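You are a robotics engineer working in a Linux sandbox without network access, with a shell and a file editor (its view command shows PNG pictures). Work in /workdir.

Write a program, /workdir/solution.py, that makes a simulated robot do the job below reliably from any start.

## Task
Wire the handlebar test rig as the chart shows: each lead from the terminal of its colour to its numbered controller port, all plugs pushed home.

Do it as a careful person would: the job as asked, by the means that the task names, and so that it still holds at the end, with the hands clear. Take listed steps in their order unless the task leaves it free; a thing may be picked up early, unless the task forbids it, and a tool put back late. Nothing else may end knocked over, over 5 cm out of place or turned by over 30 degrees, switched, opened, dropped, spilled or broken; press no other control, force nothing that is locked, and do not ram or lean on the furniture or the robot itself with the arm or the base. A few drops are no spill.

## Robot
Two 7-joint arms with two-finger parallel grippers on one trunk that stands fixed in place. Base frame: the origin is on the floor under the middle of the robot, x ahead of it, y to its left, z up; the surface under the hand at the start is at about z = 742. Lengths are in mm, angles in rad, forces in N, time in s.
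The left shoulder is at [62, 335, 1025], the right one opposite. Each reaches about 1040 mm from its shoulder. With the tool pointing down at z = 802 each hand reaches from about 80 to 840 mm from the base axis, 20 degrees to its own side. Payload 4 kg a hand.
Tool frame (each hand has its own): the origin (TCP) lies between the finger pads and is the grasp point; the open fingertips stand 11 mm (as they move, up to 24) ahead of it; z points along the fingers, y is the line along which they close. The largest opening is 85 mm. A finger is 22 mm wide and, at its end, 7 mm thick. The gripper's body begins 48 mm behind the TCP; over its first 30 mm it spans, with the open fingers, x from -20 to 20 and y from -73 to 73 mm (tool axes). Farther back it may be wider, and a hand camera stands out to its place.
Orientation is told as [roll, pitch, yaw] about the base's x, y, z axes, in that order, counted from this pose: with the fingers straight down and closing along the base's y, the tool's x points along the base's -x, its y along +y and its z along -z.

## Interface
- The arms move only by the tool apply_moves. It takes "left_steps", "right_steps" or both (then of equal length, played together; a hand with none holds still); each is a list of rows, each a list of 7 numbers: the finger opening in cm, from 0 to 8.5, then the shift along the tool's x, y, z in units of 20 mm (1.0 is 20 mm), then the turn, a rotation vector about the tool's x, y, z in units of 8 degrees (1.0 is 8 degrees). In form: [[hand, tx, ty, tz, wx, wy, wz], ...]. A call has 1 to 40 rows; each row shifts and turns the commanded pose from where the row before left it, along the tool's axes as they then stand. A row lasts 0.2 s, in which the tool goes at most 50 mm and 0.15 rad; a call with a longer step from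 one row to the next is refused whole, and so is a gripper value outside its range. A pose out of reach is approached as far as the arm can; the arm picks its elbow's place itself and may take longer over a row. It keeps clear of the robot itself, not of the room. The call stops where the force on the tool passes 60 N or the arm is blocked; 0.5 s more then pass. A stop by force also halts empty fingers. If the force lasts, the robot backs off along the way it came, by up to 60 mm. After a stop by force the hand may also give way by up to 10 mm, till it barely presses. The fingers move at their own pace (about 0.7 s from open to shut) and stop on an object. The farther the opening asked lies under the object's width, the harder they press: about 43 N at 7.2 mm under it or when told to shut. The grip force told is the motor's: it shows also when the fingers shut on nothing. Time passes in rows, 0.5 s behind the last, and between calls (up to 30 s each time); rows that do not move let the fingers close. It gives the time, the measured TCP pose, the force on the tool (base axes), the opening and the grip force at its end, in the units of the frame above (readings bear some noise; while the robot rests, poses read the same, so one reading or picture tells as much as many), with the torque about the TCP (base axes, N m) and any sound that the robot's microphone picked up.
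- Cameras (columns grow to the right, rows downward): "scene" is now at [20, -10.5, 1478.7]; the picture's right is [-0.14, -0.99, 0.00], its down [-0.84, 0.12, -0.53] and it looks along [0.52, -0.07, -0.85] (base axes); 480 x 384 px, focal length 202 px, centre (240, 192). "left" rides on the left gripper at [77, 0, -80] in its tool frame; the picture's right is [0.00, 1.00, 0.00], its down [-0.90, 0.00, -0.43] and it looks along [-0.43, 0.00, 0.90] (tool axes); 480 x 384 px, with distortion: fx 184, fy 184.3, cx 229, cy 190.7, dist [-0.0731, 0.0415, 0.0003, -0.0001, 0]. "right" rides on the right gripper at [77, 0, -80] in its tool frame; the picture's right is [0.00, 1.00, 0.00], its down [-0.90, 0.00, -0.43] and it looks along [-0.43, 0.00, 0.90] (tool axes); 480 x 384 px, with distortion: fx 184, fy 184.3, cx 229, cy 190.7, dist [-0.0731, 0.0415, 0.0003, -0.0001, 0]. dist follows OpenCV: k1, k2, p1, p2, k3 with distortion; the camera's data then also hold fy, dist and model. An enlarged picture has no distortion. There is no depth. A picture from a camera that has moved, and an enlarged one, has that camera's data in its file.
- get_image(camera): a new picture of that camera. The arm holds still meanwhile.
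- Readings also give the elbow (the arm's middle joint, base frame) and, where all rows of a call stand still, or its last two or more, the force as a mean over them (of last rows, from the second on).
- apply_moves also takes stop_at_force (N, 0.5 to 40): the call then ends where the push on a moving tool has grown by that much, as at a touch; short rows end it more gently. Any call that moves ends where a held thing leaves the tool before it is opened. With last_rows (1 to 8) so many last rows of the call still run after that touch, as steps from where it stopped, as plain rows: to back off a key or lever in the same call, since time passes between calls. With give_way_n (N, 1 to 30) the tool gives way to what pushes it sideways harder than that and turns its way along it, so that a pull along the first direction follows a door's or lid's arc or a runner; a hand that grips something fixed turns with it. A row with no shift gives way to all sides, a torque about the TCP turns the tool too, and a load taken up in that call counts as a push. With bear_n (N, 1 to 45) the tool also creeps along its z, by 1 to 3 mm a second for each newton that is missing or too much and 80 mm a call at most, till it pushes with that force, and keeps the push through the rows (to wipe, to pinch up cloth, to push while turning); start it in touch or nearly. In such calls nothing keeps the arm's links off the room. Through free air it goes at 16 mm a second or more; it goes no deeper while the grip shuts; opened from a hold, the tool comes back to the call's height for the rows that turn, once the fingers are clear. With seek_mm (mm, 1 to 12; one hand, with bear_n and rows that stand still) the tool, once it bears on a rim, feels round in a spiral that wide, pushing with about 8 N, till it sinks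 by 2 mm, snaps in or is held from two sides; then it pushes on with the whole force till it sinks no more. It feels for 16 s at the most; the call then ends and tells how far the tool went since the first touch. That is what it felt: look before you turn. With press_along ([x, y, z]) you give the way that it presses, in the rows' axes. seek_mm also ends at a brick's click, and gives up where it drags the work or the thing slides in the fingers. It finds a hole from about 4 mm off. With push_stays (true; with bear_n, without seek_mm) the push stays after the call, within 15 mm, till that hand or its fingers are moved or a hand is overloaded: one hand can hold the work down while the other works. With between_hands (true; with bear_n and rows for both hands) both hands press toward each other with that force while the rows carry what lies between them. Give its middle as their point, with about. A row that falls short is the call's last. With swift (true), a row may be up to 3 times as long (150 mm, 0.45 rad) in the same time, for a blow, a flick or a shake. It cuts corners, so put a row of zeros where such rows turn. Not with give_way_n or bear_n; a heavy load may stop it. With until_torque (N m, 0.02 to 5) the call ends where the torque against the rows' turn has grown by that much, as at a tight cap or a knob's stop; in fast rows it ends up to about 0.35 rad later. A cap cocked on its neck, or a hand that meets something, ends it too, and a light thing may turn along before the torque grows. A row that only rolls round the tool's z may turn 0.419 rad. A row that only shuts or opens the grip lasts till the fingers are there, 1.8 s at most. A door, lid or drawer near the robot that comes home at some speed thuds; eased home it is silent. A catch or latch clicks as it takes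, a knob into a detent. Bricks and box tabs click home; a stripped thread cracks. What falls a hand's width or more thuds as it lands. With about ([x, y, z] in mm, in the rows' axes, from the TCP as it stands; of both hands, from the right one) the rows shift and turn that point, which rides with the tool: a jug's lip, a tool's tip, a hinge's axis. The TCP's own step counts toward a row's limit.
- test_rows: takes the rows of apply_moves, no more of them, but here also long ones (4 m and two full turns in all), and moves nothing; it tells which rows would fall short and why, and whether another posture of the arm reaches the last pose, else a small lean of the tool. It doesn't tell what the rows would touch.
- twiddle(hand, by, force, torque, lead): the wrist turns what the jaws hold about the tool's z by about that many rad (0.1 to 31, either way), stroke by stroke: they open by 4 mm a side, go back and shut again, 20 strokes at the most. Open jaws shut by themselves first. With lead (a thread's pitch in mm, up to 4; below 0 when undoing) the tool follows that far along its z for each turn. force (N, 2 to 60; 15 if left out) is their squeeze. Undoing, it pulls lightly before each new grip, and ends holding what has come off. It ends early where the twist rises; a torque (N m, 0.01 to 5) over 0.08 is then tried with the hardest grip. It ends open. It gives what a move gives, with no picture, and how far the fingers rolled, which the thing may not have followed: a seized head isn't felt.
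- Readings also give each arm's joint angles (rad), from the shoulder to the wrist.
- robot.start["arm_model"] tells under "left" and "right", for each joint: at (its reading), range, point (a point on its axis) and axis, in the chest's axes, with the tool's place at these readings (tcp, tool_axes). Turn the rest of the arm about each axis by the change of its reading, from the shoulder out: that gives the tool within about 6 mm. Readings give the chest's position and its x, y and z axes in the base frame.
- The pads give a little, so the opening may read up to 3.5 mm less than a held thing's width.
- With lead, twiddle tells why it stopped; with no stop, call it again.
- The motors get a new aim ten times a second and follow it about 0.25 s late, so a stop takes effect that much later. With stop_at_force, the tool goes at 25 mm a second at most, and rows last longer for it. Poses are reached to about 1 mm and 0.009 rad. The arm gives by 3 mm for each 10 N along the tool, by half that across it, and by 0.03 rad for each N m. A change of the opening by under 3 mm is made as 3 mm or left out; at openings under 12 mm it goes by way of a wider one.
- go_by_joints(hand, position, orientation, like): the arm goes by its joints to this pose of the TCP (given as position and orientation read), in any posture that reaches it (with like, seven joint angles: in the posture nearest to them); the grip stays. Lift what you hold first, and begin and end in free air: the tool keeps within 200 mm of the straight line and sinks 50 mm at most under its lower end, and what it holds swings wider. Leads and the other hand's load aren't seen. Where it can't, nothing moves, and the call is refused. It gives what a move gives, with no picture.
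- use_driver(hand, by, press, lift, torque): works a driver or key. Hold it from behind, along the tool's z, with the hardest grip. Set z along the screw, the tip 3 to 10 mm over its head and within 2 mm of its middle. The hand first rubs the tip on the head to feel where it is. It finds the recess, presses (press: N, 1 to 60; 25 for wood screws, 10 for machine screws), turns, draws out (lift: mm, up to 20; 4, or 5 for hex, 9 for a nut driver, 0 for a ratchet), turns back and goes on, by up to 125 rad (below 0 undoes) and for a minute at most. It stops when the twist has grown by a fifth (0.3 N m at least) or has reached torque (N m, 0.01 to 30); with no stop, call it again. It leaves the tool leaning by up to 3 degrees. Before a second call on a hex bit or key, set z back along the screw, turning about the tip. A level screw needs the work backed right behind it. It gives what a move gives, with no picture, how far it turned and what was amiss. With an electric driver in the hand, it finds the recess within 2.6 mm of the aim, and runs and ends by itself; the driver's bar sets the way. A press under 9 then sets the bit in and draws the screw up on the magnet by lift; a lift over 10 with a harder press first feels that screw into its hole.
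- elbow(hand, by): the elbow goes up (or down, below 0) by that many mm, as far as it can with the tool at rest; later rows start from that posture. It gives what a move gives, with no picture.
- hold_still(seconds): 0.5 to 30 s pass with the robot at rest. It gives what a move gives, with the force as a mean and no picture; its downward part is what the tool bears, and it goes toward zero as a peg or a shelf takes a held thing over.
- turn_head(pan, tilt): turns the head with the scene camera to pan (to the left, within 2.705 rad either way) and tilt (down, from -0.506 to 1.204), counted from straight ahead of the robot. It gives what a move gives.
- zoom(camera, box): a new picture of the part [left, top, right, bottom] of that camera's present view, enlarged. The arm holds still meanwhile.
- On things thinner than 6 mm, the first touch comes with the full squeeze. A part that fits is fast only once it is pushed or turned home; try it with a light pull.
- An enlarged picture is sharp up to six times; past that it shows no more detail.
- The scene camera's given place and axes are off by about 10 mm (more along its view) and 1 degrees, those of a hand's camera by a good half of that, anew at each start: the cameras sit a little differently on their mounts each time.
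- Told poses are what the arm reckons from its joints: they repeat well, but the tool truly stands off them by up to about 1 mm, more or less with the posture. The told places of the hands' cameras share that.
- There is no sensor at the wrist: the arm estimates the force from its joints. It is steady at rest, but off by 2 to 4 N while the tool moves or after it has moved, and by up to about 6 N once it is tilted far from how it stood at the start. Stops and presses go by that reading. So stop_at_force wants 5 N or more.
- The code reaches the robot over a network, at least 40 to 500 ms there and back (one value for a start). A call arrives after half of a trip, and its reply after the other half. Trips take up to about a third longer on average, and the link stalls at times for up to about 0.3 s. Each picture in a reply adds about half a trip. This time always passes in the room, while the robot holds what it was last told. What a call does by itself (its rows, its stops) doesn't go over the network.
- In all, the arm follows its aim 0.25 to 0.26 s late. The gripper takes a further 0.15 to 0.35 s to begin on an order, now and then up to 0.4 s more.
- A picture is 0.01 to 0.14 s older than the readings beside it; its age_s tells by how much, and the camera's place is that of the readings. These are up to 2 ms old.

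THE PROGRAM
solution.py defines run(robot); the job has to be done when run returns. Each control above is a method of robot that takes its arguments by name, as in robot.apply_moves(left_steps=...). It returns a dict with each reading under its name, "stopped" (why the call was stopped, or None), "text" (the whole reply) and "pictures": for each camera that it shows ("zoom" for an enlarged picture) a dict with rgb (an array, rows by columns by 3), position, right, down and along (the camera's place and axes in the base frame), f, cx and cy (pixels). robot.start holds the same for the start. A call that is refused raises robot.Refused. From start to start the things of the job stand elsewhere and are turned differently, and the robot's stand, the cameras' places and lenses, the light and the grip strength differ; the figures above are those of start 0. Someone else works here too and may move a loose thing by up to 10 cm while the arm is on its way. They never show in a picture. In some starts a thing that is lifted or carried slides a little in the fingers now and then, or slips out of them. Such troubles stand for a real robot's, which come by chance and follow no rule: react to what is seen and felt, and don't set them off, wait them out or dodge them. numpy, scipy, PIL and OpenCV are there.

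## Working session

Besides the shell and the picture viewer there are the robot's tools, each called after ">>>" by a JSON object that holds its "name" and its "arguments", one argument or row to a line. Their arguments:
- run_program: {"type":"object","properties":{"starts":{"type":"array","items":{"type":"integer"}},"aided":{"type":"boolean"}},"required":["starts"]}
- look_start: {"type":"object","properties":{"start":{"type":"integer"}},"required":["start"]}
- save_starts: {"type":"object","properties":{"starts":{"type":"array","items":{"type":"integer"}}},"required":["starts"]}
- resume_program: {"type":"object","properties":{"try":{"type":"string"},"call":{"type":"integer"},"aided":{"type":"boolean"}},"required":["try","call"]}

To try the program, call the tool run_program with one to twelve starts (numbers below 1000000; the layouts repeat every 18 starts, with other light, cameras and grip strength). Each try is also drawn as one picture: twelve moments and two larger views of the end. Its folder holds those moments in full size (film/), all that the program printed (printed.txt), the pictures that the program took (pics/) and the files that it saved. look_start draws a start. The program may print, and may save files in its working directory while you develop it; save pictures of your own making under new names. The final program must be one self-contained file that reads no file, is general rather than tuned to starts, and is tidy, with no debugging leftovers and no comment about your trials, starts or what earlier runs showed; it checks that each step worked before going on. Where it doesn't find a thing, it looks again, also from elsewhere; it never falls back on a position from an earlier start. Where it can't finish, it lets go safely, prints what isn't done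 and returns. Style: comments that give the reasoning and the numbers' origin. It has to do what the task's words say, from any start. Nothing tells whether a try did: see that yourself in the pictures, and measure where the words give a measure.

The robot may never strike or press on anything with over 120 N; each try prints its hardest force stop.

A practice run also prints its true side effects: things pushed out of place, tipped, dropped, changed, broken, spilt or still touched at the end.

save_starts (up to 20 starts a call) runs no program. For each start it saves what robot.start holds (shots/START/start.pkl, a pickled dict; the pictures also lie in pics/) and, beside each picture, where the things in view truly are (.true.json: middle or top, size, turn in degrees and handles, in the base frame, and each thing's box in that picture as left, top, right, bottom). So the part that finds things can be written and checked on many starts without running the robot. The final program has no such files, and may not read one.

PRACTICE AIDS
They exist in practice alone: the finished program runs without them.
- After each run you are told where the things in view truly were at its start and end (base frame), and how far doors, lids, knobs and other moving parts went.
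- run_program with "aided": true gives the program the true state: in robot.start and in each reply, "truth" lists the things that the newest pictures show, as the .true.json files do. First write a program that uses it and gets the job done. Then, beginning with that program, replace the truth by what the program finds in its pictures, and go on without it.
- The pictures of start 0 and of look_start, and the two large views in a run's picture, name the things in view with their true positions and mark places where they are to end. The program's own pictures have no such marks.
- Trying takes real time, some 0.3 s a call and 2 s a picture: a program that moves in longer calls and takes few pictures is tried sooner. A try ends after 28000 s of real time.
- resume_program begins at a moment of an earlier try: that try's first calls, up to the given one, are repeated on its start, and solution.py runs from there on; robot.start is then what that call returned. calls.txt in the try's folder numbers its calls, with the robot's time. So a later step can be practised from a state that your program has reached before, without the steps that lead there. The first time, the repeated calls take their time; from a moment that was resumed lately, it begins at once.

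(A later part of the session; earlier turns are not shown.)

>>> {"name": "run_program", "arguments": {
  "starts": [178,179,182,183,184,185,186,187,188,189,190,192],
  "aided": true
}}

```text
start 178: the program ran to its end; ended at 832 s after 391 calls; force stops 0; side effects: none; picture: runs/047_start178/film.png
truly, at the start (base frame, mm): white rig lead middle [442.0, 33.0, 745.0]; white lead plug middle [575.0, 41.0, 748.0], turned -102.0 degrees; white lead plug middle [560.0, -30.0, 748.0], turned -102.0 degrees; red rig lead middle [445.0, -198.0, 745.0]; red lead plug middle [578.0, -200.0, 748.0], turned -107.0 degrees; red lead plug middle [557.0, -269.0, 748.0], turned -107.0 degrees; green rig lead middle [427.0, 261.0, 745.0]; green lead plug middle [543.0, 322.0, 748.0], turned -77.0 degrees; green lead plug middle [561.0, 253.0, 748.0], turned -85.0 degrees; blue rig lead middle [381.0, 193.0, 746.0]; blue lead plug middle [507.0, 167.0, 748.0], turned -115.0 degrees; blue lead plug middle [480.0, 97.0, 748.0], turned -121.0 degrees; yellow rig lead middle [408.0, -101.0, 745.0]; yellow lead plug middle [536.0, -63.0, 748.0], turned -89.0 degrees; yellow lead plug middle [537.0, -135.0, 748.0], turned -89.0 degrees; folded blue t-shirt middle [406.0, 564.0, 769.0], turned -89.0 degrees
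truly, at the end (base frame, mm): white rig lead middle [534.0, 160.0, 762.0]; white lead plug middle [622.0, 329.0, 784.0], turned -88.0 degrees; white lead plug middle [623.0, -10.0, 784.0], turned -91.0 degrees; red rig lead middle [503.0, 137.0, 770.0]; red lead plug middle [623.0, 239.0, 784.0], turned 90.0 degrees; red lead plug middle [623.0, 57.0, 784.0], turned -90.0 degrees; green rig lead middle [534.0, 55.0, 764.0]; green lead plug middle [623.0, -45.0, 784.0], turned -90.0 degrees; green lead plug middle [623.0, 149.0, 784.0], turned -90.0 degrees; blue rig lead middle [504.0, -78.0, 762.0]; blue lead plug middle [623.0, 23.0, 784.0], turned -90.0 degrees; blue lead plug middle [623.0, -171.0, 784.0], turned -90.0 degrees; yellow rig lead middle [502.0, -168.0, 761.0]; yellow lead plug middle [623.0, -79.0, 784.0], turned -90.0 degrees; yellow lead plug middle [623.0, -260.0, 784.0], turned -91.0 degrees; red knurled nut middle [532.0, -579.0, 859.0], turned -90.0 degrees
Setback with the blue lead: the fingers came down on something.
The white lead runs from its terminal to port 3; both plugs are home.
The red lead runs from its terminal to port 1; both plugs are home.
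The green lead runs from its terminal to port 4; both plugs are home.
The blue lead runs from its terminal to port 2; both plugs are home.
The yellow lead runs from its terminal to port 5; both plugs are home.

start 179: the program ran to its end; ended at 742 s after 361 calls; force stops 0; side effects: none; picture: runs/047_start179/film.png
truly, at the start (base frame, mm): white rig lead middle [437.0, 101.0, 745.0]; white lead plug middle [570.0, 92.0, 748.0], turned -109.0 degrees; white lead plug middle [546.0, 24.0, 748.0], turned -109.0 degrees; red rig lead middle [403.0, -261.0, 745.0]; red lead plug middle [534.0, -237.0, 748.0], turned -95.0 degrees; red lead plug middle [528.0, -308.0, 748.0], turned -95.0 degrees; green rig lead middle [388.0, 216.0, 745.0]; green lead plug middle [469.0, 321.0, 748.0], turned -54.0 degrees; green lead plug middle [515.0, 263.0, 748.0], turned -55.0 degrees; blue rig lead middle [364.0, 163.0, 746.0]; blue lead plug middle [493.0, 200.0, 748.0], turned -88.0 degrees; blue lead plug middle [492.0, 130.0, 748.0], turned -90.0 degrees; yellow rig lead middle [389.0, -28.0, 745.0]; yellow lead plug middle [521.0, -41.0, 748.0], turned -112.0 degrees; yellow lead plug middle [495.0, -108.0, 748.0], turned -112.0 degrees; scrap tray middle [552.0, -419.0, 756.0], turned -90.0 degrees
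truly, at the end (base frame, mm): white rig lead middle [534.0, 159.0, 762.0]; white lead plug middle [623.0, 329.0, 784.0], turned -89.0 degrees; white lead plug middle [623.0, -11.0, 784.0], turned -91.0 degrees; red rig lead middle [502.0, 140.0, 768.0]; red lead plug middle [623.0, 57.0, 784.0], turned -90.0 degrees; green rig lead middle [504.0, 48.0, 764.0]; green lead plug middle [623.0, -45.0, 784.0], turned 90.0 degrees; green lead plug middle [623.0, 149.0, 784.0], turned 90.0 degrees; blue rig lead middle [503.0, -71.0, 761.0]; blue lead plug middle [623.0, 23.0, 784.0], turned -90.0 degrees; blue lead plug middle [623.0, -171.0, 784.0], turned -91.0 degrees; yellow rig lead middle [502.0, -173.0, 762.0]; yellow lead plug middle [623.0, -79.0, 784.0], turned -90.0 degrees; yellow lead plug middle [623.0, -261.0, 784.0], turned -90.0 degrees; red knurled nut middle [532.0, -579.0, 859.0], turned -90.0 degrees; brass axle sleeve middle [532.0, -579.0, 844.0], turned -90.0 degrees
The white lead runs from its terminal to port 3; both plugs are home.
The red lead runs from its terminal to port 1; both plugs are home.
The green lead runs from its terminal to port 4; both plugs are home.
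The blue lead runs from its terminal to port 2; both plugs are home.
The yellow lead runs from its terminal to port 5; both plugs are home.

start 182: the program ran to its end; ended at 879 s after 373 calls; force stops 0; side effects: none; picture: runs/047_start182/film.png
truly, at the start (base frame, mm): white rig lead middle [439.0, -96.0, 745.0]; white lead plug middle [537.0, -6.0, 748.0], turned -63.0 degrees; white lead plug middle [570.0, -70.0, 748.0], turned -63.0 degrees; red rig lead middle [438.0, -278.0, 745.0]; red lead plug middle [570.0, -263.0, 748.0], turned -95.0 degrees; red lead plug middle [559.0, -333.0, 748.0], turned -100.0 degrees; green rig lead middle [440.0, 224.0, 745.0]; green lead plug middle [569.0, 259.0, 748.0], turned -91.0 degrees; green lead plug middle [568.0, 187.0, 748.0], turned -91.0 degrees; blue rig lead middle [343.0, 72.0, 744.0]; blue lead plug middle [469.0, 118.0, 748.0], turned -86.0 degrees; blue lead plug middle [474.0, 46.0, 748.0], turned -86.0 degrees; yellow rig lead middle [440.0, -201.0, 745.0]; yellow lead plug middle [548.0, -122.0, 748.0], turned -69.0 degrees; yellow lead plug middle [572.0, -188.0, 748.0], turned -74.0 degrees; scrap tray middle [552.0, -469.0, 756.0], turned -90.0 degrees
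truly, at the end (base frame, mm): white rig lead middle [534.0, 109.0, 762.0]; white lead plug middle [622.0, 279.0, 784.0], turned -88.0 degrees; white lead plug middle [623.0, -60.0, 784.0], turned -91.0 degrees; red rig lead middle [503.0, 96.0, 763.0]; red lead plug middle [623.0, 189.0, 784.0], turned -90.0 degrees; red lead plug middle [623.0, 7.0, 784.0], turned -90.0 degrees; green rig lead middle [503.0, -1.0, 762.0]; green lead plug middle [623.0, 99.0, 784.0], turned -90.0 degrees; green lead plug middle [623.0, -95.0, 784.0], turned -90.0 degrees; blue rig lead middle [503.0, -128.0, 762.0]; blue lead plug middle [623.0, -27.0, 784.0], turned -90.0 degrees; blue lead plug middle [623.0, -221.0, 784.0], turned -90.0 degrees; yellow rig lead middle [502.0, -216.0, 762.0]; yellow lead plug middle [623.0, -129.0, 784.0], turned -89.0 degrees; yellow lead plug middle [623.0, -311.0, 784.0], turned -91.0 degrees; red knurled nut middle [532.0, -629.0, 859.0], turned -90.0 degrees
The white lead runs from its terminal to port 3; both plugs are home.
The red lead runs from its terminal to port 1; both plugs are home.
The green lead runs from its terminal to port 4; both plugs are home.
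The blue lead runs from its terminal to port 2; both plugs are home.
The yellow lead runs from its terminal to port 5; both plugs are home.

start 183: the program ran to its end; ended at 935 s after 382 calls; force stops 0; side effects: none; picture: runs/047_start183/film.png
truly, at the start (base frame, mm): white rig lead middle [444.0, -191.0, 746.0]; white lead plug middle [550.0, -109.0, 748.0], turned -68.0 degrees; white lead plug middle [576.0, -175.0, 748.0], turned -71.0 degrees; red rig lead middle [383.0, -352.0, 745.0]; red lead plug middle [517.0, -339.0, 748.0], turned -100.0 degrees; red lead plug middle [503.0, -410.0, 748.0], turned -102.0 degrees; green rig lead middle [388.0, 163.0, 745.0]; green lead plug middle [516.0, 201.0, 748.0], turned -89.0 degrees; green lead plug middle [517.0, 129.0, 748.0], turned -89.0 degrees; blue rig lead middle [462.0, -50.0, 745.0]; blue lead plug middle [559.0, 41.0, 748.0], turned -62.0 degrees; blue lead plug middle [592.0, -23.0, 748.0], turned -62.0 degrees; yellow rig lead middle [416.0, -275.0, 745.0]; yellow lead plug middle [534.0, -243.0, 748.0], turned -89.0 degrees; yellow lead plug middle [555.0, -306.0, 748.0], turned -89.0 degrees; scrap tray middle [552.0, -569.0, 756.0], turned -90.0 degrees
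truly, at the end (base frame, mm): white rig lead middle [534.0, 9.0, 763.0]; white lead plug middle [623.0, 179.0, 784.0], turned -89.0 degrees; white lead plug middle [623.0, -161.0, 784.0], turned 66.0 degrees; red rig lead middle [516.0, -31.0, 775.0]; red lead plug middle [623.0, -93.0, 784.0], turned -90.0 degrees; green rig lead middle [517.0, -107.0, 767.0]; green lead plug middle [623.0, -195.0, 784.0], turned -90.0 degrees; green lead plug middle [623.0, -1.0, 784.0], turned -90.0 degrees; blue rig lead middle [503.0, -225.0, 763.0]; blue lead plug middle [623.0, -127.0, 784.0], turned -90.0 degrees; blue lead plug middle [623.0, -321.0, 784.0], turned -90.0 degrees; yellow rig lead middle [502.0, -326.0, 762.0]; yellow lead plug middle [623.0, -229.0, 784.0], turned -90.0 degrees; yellow lead plug middle [623.0, -411.0, 784.0], turned -90.0 degrees; red knurled nut middle [532.0, -729.0, 859.0], turned -90.0 degrees; brass axle sleeve middle [532.0, -729.0, 844.0], turned -90.0 degrees
The white lead runs from its terminal to port 3; both plugs are home.
The red lead runs from its terminal to port 1; both plugs are home.
The green lead runs from its terminal to port 4; both plugs are home.
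The blue lead runs from its terminal to port 2; both plugs are home.
The yellow lead runs from its terminal to port 5; both plugs are home.

start 184: the program ran to its end; ended at 758 s after 364 calls; force stops 0; side effects: none; picture: runs/047_start184/film.png
truly, at the start (base frame, mm): white rig lead middle [454.0, 53.0, 745.0]; white lead plug middle [581.0, 13.0, 748.0], turned -122.0 degrees; white lead plug middle [543.0, -48.0, 748.0], turned -122.0 degrees; red rig lead middle [456.0, -330.0, 745.0]; red lead plug middle [574.0, -268.0, 748.0], turned -78.0 degrees; red lead plug middle [589.0, -338.0, 748.0], turned -78.0 degrees; green rig lead middle [344.0, 288.0, 744.0]; green lead plug middle [476.0, 272.0, 748.0], turned -113.0 degrees; green lead plug middle [449.0, 206.0, 748.0], turned -113.0 degrees; blue rig lead middle [366.0, 143.0, 745.0]; blue lead plug middle [499.0, 129.0, 748.0], turned -112.0 degrees; blue lead plug middle [472.0, 62.0, 748.0], turned -112.0 degrees; yellow rig lead middle [434.0, -89.0, 745.0]; yellow lead plug middle [566.0, -106.0, 748.0], turned -113.0 degrees; yellow lead plug middle [538.0, -172.0, 748.0], turned -113.0 degrees
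truly, at the end (base frame, mm): white rig lead middle [535.0, 109.0, 763.0]; white lead plug middle [623.0, 279.0, 784.0], turned -89.0 degrees; white lead plug middle [622.0, -61.0, 785.0], turned -90.0 degrees; red rig lead middle [507.0, 105.0, 771.0]; red lead plug middle [623.0, 7.0, 784.0], turned -90.0 degrees; green rig lead middle [503.0, -2.0, 763.0]; green lead plug middle [623.0, -95.0, 784.0], turned -90.0 degrees; blue rig lead middle [503.0, -128.0, 762.0]; blue lead plug middle [623.0, -27.0, 784.0], turned -90.0 degrees; blue lead plug middle [623.0, -221.0, 784.0], turned -90.0 degrees; yellow rig lead middle [502.0, -222.0, 761.0]; yellow lead plug middle [623.0, -129.0, 784.0], turned -89.0 degrees; yellow lead plug middle [623.0, -311.0, 784.0], turned -90.0 degrees; red knurled nut middle [532.0, -629.0, 859.0], turned -90.0 degrees; brass axle sleeve middle [532.0, -629.0, 844.0], turned -90.0 degrees; stripped gear middle [501.0, -629.0, 812.0], turned -90.0 degrees
The white lead runs from its terminal to port 3; both plugs are home.
The red lead runs from its terminal to port 1; both plugs are home.
The green lead runs from its terminal to port 4; both plugs are home.
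The blue lead runs from its terminal to port 2; both plugs are home.
The yellow lead runs from its terminal to port 5; both plugs are home.

start 185: the program ran to its end; ended at 795 s after 385 calls; force stops 0; side effects: none; picture: runs/047_start185/film.png
truly, at the start (base frame, mm): white rig lead middle [419.0, -36.0, 745.0]; white lead plug middle [546.0, 2.0, 748.0], turned -86.0 degrees; white lead plug middle [548.0, -69.0, 748.0], turned -90.0 degrees; red rig lead middle [461.0, -303.0, 746.0]; red lead plug middle [588.0, -280.0, 748.0], turned -99.0 degrees; red lead plug middle [588.0, -353.0, 748.0], turned -95.0 degrees; green rig lead middle [436.0, 295.0, 745.0]; green lead plug middle [570.0, 290.0, 748.0], turned -108.0 degrees; green lead plug middle [547.0, 222.0, 748.0], turned -108.0 degrees; blue rig lead middle [464.0, 62.0, 746.0]; blue lead plug middle [548.0, 167.0, 748.0], turned -55.0 degrees; blue lead plug middle [588.0, 108.0, 748.0], turned -56.0 degrees; yellow rig lead middle [454.0, -242.0, 745.0]; yellow lead plug middle [536.0, -137.0, 748.0], turned -53.0 degrees; yellow lead plug middle [578.0, -195.0, 748.0], turned -55.0 degrees; scrap tray middle [552.0, -469.0, 756.0], turned -90.0 degrees
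truly, at the end (base frame, mm): white rig lead middle [534.0, 110.0, 764.0]; white lead plug middle [623.0, 279.0, 784.0], turned -89.0 degrees; white lead plug middle [623.0, -61.0, 784.0], turned -91.0 degrees; red rig lead middle [502.0, 90.0, 766.0]; red lead plug middle [623.0, 189.0, 784.0], turned 145.0 degrees; red lead plug middle [623.0, 7.0, 784.0], turned -90.0 degrees; green rig lead middle [514.0, 11.0, 764.0]; green lead plug middle [623.0, -95.0, 784.0], turned -90.0 degrees; green lead plug middle [623.0, 99.0, 784.0], turned -90.0 degrees; blue rig lead middle [504.0, -128.0, 762.0]; blue lead plug middle [623.0, -27.0, 784.0], turned -90.0 degrees; blue lead plug middle [623.0, -221.0, 784.0], turned -90.0 degrees; yellow rig lead middle [507.0, -222.0, 758.0]; yellow lead plug middle [623.0, -129.0, 784.0], turned -90.0 degrees; yellow lead plug middle [623.0, -311.0, 784.0], turned -90.0 degrees; red knurled nut middle [532.0, -629.0, 859.0], turned -90.0 degrees
Setback with the green lead: the plug is not cleanly in the fingers.
The white lead runs from its terminal to port 3; both plugs are home.
The red lead runs from its terminal to port 1; both plugs are home.
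The green lead runs from its terminal to port 4; both plugs are home.
The blue lead runs from its terminal to port 2; both plugs are home.
The yellow lead runs from its terminal to port 5; both plugs are home.

start 186: the program ran to its end; ended at 780 s after 393 calls; force stops 0; side effects: none; picture: runs/047_start186/film.png
truly, at the start (base frame, mm): white rig lead middle [441.0, 115.0, 745.0]; white lead plug middle [572.0, 94.0, 748.0], turned -114.0 degrees; white lead plug middle [543.0, 29.0, 748.0], turned -114.0 degrees; red rig lead middle [353.0, -133.0, 745.0]; red lead plug middle [485.0, -114.0, 748.0], turned -94.0 degrees; red lead plug middle [476.0, -185.0, 748.0], turned -98.0 degrees; green rig lead middle [380.0, 359.0, 745.0]; green lead plug middle [514.0, 359.0, 748.0], turned -106.0 degrees; green lead plug middle [494.0, 289.0, 748.0], turned -106.0 degrees; blue rig lead middle [372.0, 208.0, 745.0]; blue lead plug middle [505.0, 219.0, 748.0], turned -99.0 degrees; blue lead plug middle [491.0, 153.0, 748.0], turned -105.0 degrees; yellow rig lead middle [451.0, -112.0, 745.0]; yellow lead plug middle [560.0, -45.0, 748.0], turned -83.0 degrees; yellow lead plug middle [589.0, -112.0, 748.0], turned -74.0 degrees; scrap tray middle [552.0, -369.0, 756.0], turned -90.0 degrees
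truly, at the end (base frame, mm): white rig lead middle [534.0, 209.0, 762.0]; white lead plug middle [622.0, 379.0, 784.0], turned -88.0 degrees; white lead plug middle [623.0, 40.0, 784.0], turned -91.0 degrees; red rig lead middle [502.0, 204.0, 763.0]; red lead plug middle [623.0, 107.0, 785.0], turned -90.0 degrees; green rig lead middle [524.0, 99.0, 765.0]; green lead plug middle [623.0, 5.0, 784.0], turned -90.0 degrees; green lead plug middle [623.0, 199.0, 784.0], turned -90.0 degrees; blue rig lead middle [504.0, -29.0, 762.0]; blue lead plug middle [623.0, 73.0, 784.0], turned -90.0 degrees; blue lead plug middle [623.0, -121.0, 784.0], turned -90.0 degrees; yellow rig lead middle [502.0, -118.0, 762.0]; yellow lead plug middle [623.0, -29.0, 784.0], turned -89.0 degrees; yellow lead plug middle [623.0, -211.0, 784.0], turned -90.0 degrees; red knurled nut middle [532.0, -529.0, 859.0], turned -90.0 degrees; brass axle sleeve middle [532.0, -529.0, 844.0], turned -90.0 degrees
Setback with the green lead: the fingers came down on something.
The white lead runs from its terminal to port 3; both plugs are home.
The red lead runs from its terminal to port 1; both plugs are home.
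The green lead runs from its terminal to port 4; both plugs are home.
The blue lead runs from its terminal to port 2; both plugs are home.
The yellow lead runs from its terminal to port 5; both plugs are home.

start 187: the program ran to its end; ended at 929 s after 362 calls; force stops 0; side effects: none; picture: runs/047_start187/film.png
truly, at the start (base frame, mm): white rig lead middle [409.0, -9.0, 745.0]; white lead plug middle [542.0, -17.0, 748.0], turned -109.0 degrees; white lead plug middle [519.0, -85.0, 748.0], turned -109.0 degrees; red rig lead middle [445.0, -287.0, 745.0]; red lead plug middle [564.0, -228.0, 748.0], turned -79.0 degrees; red lead plug middle [578.0, -298.0, 748.0], turned -79.0 degrees; green rig lead middle [352.0, 214.0, 744.0]; green lead plug middle [478.0, 258.0, 748.0], turned -87.0 degrees; green lead plug middle [483.0, 186.0, 748.0], turned -87.0 degrees; blue rig lead middle [410.0, 121.0, 745.0]; blue lead plug middle [541.0, 143.0, 748.0], turned -96.0 degrees; blue lead plug middle [533.0, 72.0, 748.0], turned -96.0 degrees; yellow rig lead middle [444.0, -150.0, 745.0]; yellow lead plug middle [574.0, -121.0, 748.0], turned -93.0 degrees; yellow lead plug middle [570.0, -193.0, 748.0], turned -93.0 degrees; scrap tray middle [552.0, -469.0, 756.0], turned -90.0 degrees
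truly, at the end (base frame, mm): white rig lead middle [534.0, 109.0, 762.0]; white lead plug middle [623.0, 279.0, 784.0], turned -89.0 degrees; white lead plug middle [623.0, -61.0, 784.0], turned -90.0 degrees; red rig lead middle [507.0, 105.0, 771.0]; red lead plug middle [623.0, 7.0, 784.0], turned -90.0 degrees; red lead plug middle [623.0, 189.0, 784.0], turned 89.0 degrees; green rig lead middle [506.0, 10.0, 768.0]; green lead plug middle [623.0, -95.0, 784.0], turned -90.0 degrees; green lead plug middle [623.0, 99.0, 784.0], turned 90.0 degrees; blue rig lead middle [518.0, -123.0, 767.0]; blue lead plug middle [623.0, -220.0, 784.0], turned -91.0 degrees; blue lead plug middle [623.0, -27.0, 784.0], turned -90.0 degrees; yellow rig lead middle [502.0, -223.0, 761.0]; yellow lead plug middle [623.0, -129.0, 784.0], turned -90.0 degrees; yellow lead plug middle [623.0, -311.0, 784.0], turned -90.0 degrees; red knurled nut middle [532.0, -629.0, 859.0], turned -90.0 degrees
The white lead runs from its terminal to port 3; both plugs are home.
The red lead runs from its terminal to port 1; both plugs are home.
The green lead runs from its terminal to port 4; both plugs are home.
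The blue lead runs from its terminal to port 2; both plugs are home.
The yellow lead runs from its terminal to port 5; both plugs are home.

start 188: the program ran to its end; ended at 728 s after 361 calls; force stops 0; side effects: none; picture: runs/047_start188/film.png
truly, at the start (base frame, mm): white rig lead middle [454.0, -6.0, 745.0]; white lead plug middle [587.0, -5.0, 748.0], turned -105.0 degrees; white lead plug middle [568.0, -75.0, 748.0], turned -105.0 degrees; red rig lead middle [456.0, -299.0, 745.0]; red lead plug middle [572.0, -234.0, 748.0], turned -76.0 degrees; red lead plug middle [589.0, -304.0, 748.0], turned -76.0 degrees; green rig lead middle [337.0, 153.0, 744.0]; green lead plug middle [426.0, 252.0, 748.0], turned -58.0 degrees; green lead plug middle [465.0, 191.0, 748.0], turned -58.0 degrees; blue rig lead middle [460.0, 160.0, 745.0]; blue lead plug middle [587.0, 181.0, 748.0], turned -94.0 degrees; blue lead plug middle [582.0, 109.0, 748.0], turned -94.0 degrees; yellow rig lead middle [450.0, -154.0, 745.0]; yellow lead plug middle [578.0, -117.0, 748.0], turned -89.0 degrees; yellow lead plug middle [578.0, -189.0, 748.0], turned -89.0 degrees; scrap tray middle [552.0, -469.0, 756.0], turned -90.0 degrees
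truly, at the end (base frame, mm): white rig lead middle [534.0, 110.0, 762.0]; white lead plug middle [623.0, 279.0, 784.0], turned -89.0 degrees; white lead plug middle [623.0, -60.0, 784.0], turned -91.0 degrees; red rig lead middle [506.0, 105.0, 772.0]; red lead plug middle [623.0, 7.0, 784.0], turned -90.0 degrees; red lead plug middle [623.0, 189.0, 783.0], turned 88.0 degrees; green rig lead middle [503.0, -2.0, 762.0]; green lead plug middle [623.0, -95.0, 784.0], turned -90.0 degrees; blue rig lead middle [503.0, -119.0, 761.0]; blue lead plug middle [623.0, -27.0, 784.0], turned -90.0 degrees; blue lead plug middle [623.0, -221.0, 784.0], turned -91.0 degrees; yellow rig lead middle [502.0, -220.0, 761.0]; yellow lead plug middle [623.0, -129.0, 784.0], turned -89.0 degrees; yellow lead plug middle [623.0, -311.0, 784.0], turned -91.0 degrees; red knurled nut middle [532.0, -629.0, 859.0], turned -90.0 degrees; brass axle sleeve middle [532.0, -629.0, 844.0], turned -90.0 degrees
The white lead runs from its terminal to port 3; both plugs are home.
The red lead runs from its terminal to port 1; both plugs are home.
The green lead runs from its terminal to port 4; both plugs are home.
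The blue lead runs from its terminal to port 2; both plugs are home.
The yellow lead runs from its terminal to port 5; both plugs are home.

start 189: the program ran to its end; ended at 828 s after 360 calls; force stops 0; side effects: none; picture: runs/047_start189/film.png
truly, at the start (base frame, mm): white rig lead middle [421.0, -59.0, 745.0]; white lead plug middle [536.0, 8.0, 748.0], turned -75.0 degrees; white lead plug middle [554.0, -62.0, 748.0], turned -75.0 degrees; red rig lead middle [437.0, -340.0, 745.0]; red lead plug middle [530.0, -244.0, 748.0], turned -60.0 degrees; red lead plug middle [566.0, -306.0, 748.0], turned -60.0 degrees; green rig lead middle [447.0, 256.0, 745.0]; green lead plug middle [579.0, 275.0, 748.0], turned -97.0 degrees; green lead plug middle [570.0, 204.0, 748.0], turned -97.0 degrees; blue rig lead middle [418.0, 130.0, 745.0]; blue lead plug middle [545.0, 172.0, 748.0], turned -88.0 degrees; blue lead plug middle [548.0, 100.0, 748.0], turned -88.0 degrees; yellow rig lead middle [447.0, -205.0, 745.0]; yellow lead plug middle [551.0, -122.0, 748.0], turned -67.0 degrees; yellow lead plug middle [580.0, -188.0, 748.0], turned -67.0 degrees; folded blue t-shirt middle [406.0, 514.0, 769.0], turned -89.0 degrees
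truly, at the end (base frame, mm): white rig lead middle [533.0, 110.0, 764.0]; white lead plug middle [623.0, 279.0, 784.0], turned -89.0 degrees; white lead plug middle [623.0, -60.0, 784.0], turned -92.0 degrees; red rig lead middle [506.0, 105.0, 772.0]; red lead plug middle [623.0, 7.0, 784.0], turned -91.0 degrees; green rig lead middle [508.0, -5.0, 770.0]; green lead plug middle [623.0, -95.0, 784.0], turned 90.0 degrees; green lead plug middle [623.0, 99.0, 784.0], turned -90.0 degrees; blue rig lead middle [503.0, -125.0, 761.0]; blue lead plug middle [623.0, -27.0, 784.0], turned -90.0 degrees; blue lead plug middle [623.0, -221.0, 784.0], turned -90.0 degrees; yellow rig lead middle [502.0, -221.0, 762.0]; yellow lead plug middle [623.0, -129.0, 784.0], turned -89.0 degrees; yellow lead plug middle [623.0, -311.0, 784.0], turned -90.0 degrees; red knurled nut middle [532.0, -629.0, 859.0], turned -90.0 degrees; brass axle sleeve middle [532.0, -629.0, 844.0], turned -90.0 degrees
The white lead runs from its terminal to port 3; both plugs are home.
The red lead runs from its terminal to port 1; both plugs are home.
The green lead runs from its terminal to port 4; both plugs are home.
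The blue lead runs from its terminal to port 2; both plugs are home.
The yellow lead runs from its terminal to port 5; both plugs are home.

start 190: the program ran to its end; ended at 741 s after 360 calls; force stops 0; side effects: none; picture: runs/047_start190/film.png
truly, at the start (base frame, mm): white rig lead middle [442.0, -17.0, 746.0]; white lead plug middle [573.0, 20.0, 748.0], turned -85.0 degrees; white lead plug middle [568.0, -50.0, 748.0], turned -90.0 degrees; red rig lead middle [411.0, -324.0, 745.0]; red lead plug middle [523.0, -252.0, 748.0], turned -73.0 degrees; red lead plug middle [545.0, -321.0, 748.0], turned -73.0 degrees; green rig lead middle [395.0, 315.0, 744.0]; green lead plug middle [524.0, 281.0, 748.0], turned -120.0 degrees; green lead plug middle [488.0, 219.0, 748.0], turned -120.0 degrees; blue rig lead middle [420.0, 46.0, 745.0]; blue lead plug middle [531.0, 126.0, 748.0], turned -68.0 degrees; blue lead plug middle [549.0, 59.0, 748.0], turned -72.0 degrees; yellow rig lead middle [405.0, -204.0, 745.0]; yellow lead plug middle [519.0, -134.0, 748.0], turned -74.0 degrees; yellow lead plug middle [538.0, -204.0, 748.0], turned -74.0 degrees
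truly, at the end (base frame, mm): white rig lead middle [534.0, 109.0, 762.0]; white lead plug middle [623.0, 279.0, 784.0], turned -89.0 degrees; white lead plug middle [623.0, -61.0, 784.0], turned -91.0 degrees; red rig lead middle [507.0, 105.0, 772.0]; red lead plug middle [623.0, 7.0, 784.0], turned -90.0 degrees; green rig lead middle [503.0, 7.0, 762.0]; green lead plug middle [623.0, -95.0, 784.0], turned -90.0 degrees; blue rig lead middle [524.0, -130.0, 764.0]; blue lead plug middle [623.0, -221.0, 784.0], turned -90.0 degrees; blue lead plug middle [623.0, -27.0, 784.0], turned -90.0 degrees; yellow rig lead middle [503.0, -225.0, 760.0]; yellow lead plug middle [623.0, -129.0, 784.0], turned -90.0 degrees; yellow lead plug middle [623.0, -311.0, 784.0], turned -90.0 degrees; red knurled nut middle [532.0, -629.0, 859.0], turned -90.0 degrees; brass axle sleeve middle [532.0, -629.0, 844.0], turned -90.0 degrees; stripped gear middle [501.0, -629.0, 812.0], turned -90.0 degrees
The white lead runs from its terminal to port 3; both plugs are home.
The red lead runs from its terminal to port 1; both plugs are home.
The green lead runs from its terminal to port 4; both plugs are home.
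The blue lead runs from its terminal to port 2; both plugs are home.
The yellow lead runs from its terminal to port 5; both plugs are home.

start 192: the program ran to its end; ended at 774 s after 366 calls; force stops 0; side effects: none; picture: runs/047_start192/film.png
truly, at the start (base frame, mm): white rig lead middle [461.0, -122.0, 745.0]; white lead plug middle [592.0, -98.0, 748.0], turned -95.0 degrees; white lead plug middle [586.0, -169.0, 748.0], turned -95.0 degrees; red rig lead middle [466.0, -409.0, 745.0]; red lead plug middle [595.0, -376.0, 748.0], turned -91.0 degrees; red lead plug middle [593.0, -448.0, 748.0], turned -91.0 degrees; green rig lead middle [409.0, 124.0, 744.0]; green lead plug middle [522.0, 196.0, 748.0], turned -71.0 degrees; green lead plug middle [539.0, 134.0, 748.0], turned -76.0 degrees; blue rig lead middle [450.0, 56.0, 746.0]; blue lead plug middle [584.0, 72.0, 748.0], turned -98.0 degrees; blue lead plug middle [569.0, -1.0, 748.0], turned -103.0 degrees; yellow rig lead middle [454.0, -254.0, 745.0]; yellow lead plug middle [584.0, -223.0, 748.0], turned -92.0 degrees; yellow lead plug middle [581.0, -295.0, 748.0], turned -92.0 degrees; scrap tray middle [602.0, -569.0, 756.0], turned -90.0 degrees
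truly, at the end (base frame, mm): white rig lead middle [584.0, 9.0, 763.0]; white lead plug middle [673.0, 179.0, 784.0], turned -89.0 degrees; white lead plug middle [673.0, -160.0, 784.0], turned -91.0 degrees; red rig lead middle [552.0, -9.0, 766.0]; red lead plug middle [673.0, -93.0, 784.0], turned -90.0 degrees; green rig lead middle [565.0, -116.0, 769.0]; green lead plug middle [673.0, -195.0, 784.0], turned -90.0 degrees; blue rig lead middle [553.0, -228.0, 764.0]; blue lead plug middle [673.0, -127.0, 784.0], turned -90.0 degrees; blue lead plug middle [673.0, -321.0, 784.0], turned -90.0 degrees; yellow rig lead middle [552.0, -320.0, 762.0]; yellow lead plug middle [673.0, -229.0, 784.0], turned -90.0 degrees; yellow lead plug middle [673.0, -411.0, 784.0], turned -90.0 degrees; black logger middle [378.0, 620.0, 749.0], turned -6.0 degrees; red knurled nut middle [582.0, -729.0, 859.0], turned -90.0 degrees; cable pack middle [498.0, 620.0, 749.0], turned 5.0 degrees
The white lead runs from its terminal to port 3; both plugs are home.
The red lead runs from its terminal to port 1; both plugs are home.
The green lead runs from its terminal to port 4; both plugs are home.
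The blue lead runs from its terminal to port 2; both plugs are home.
The yellow lead runs from its terminal to port 5; both plugs are home.
```

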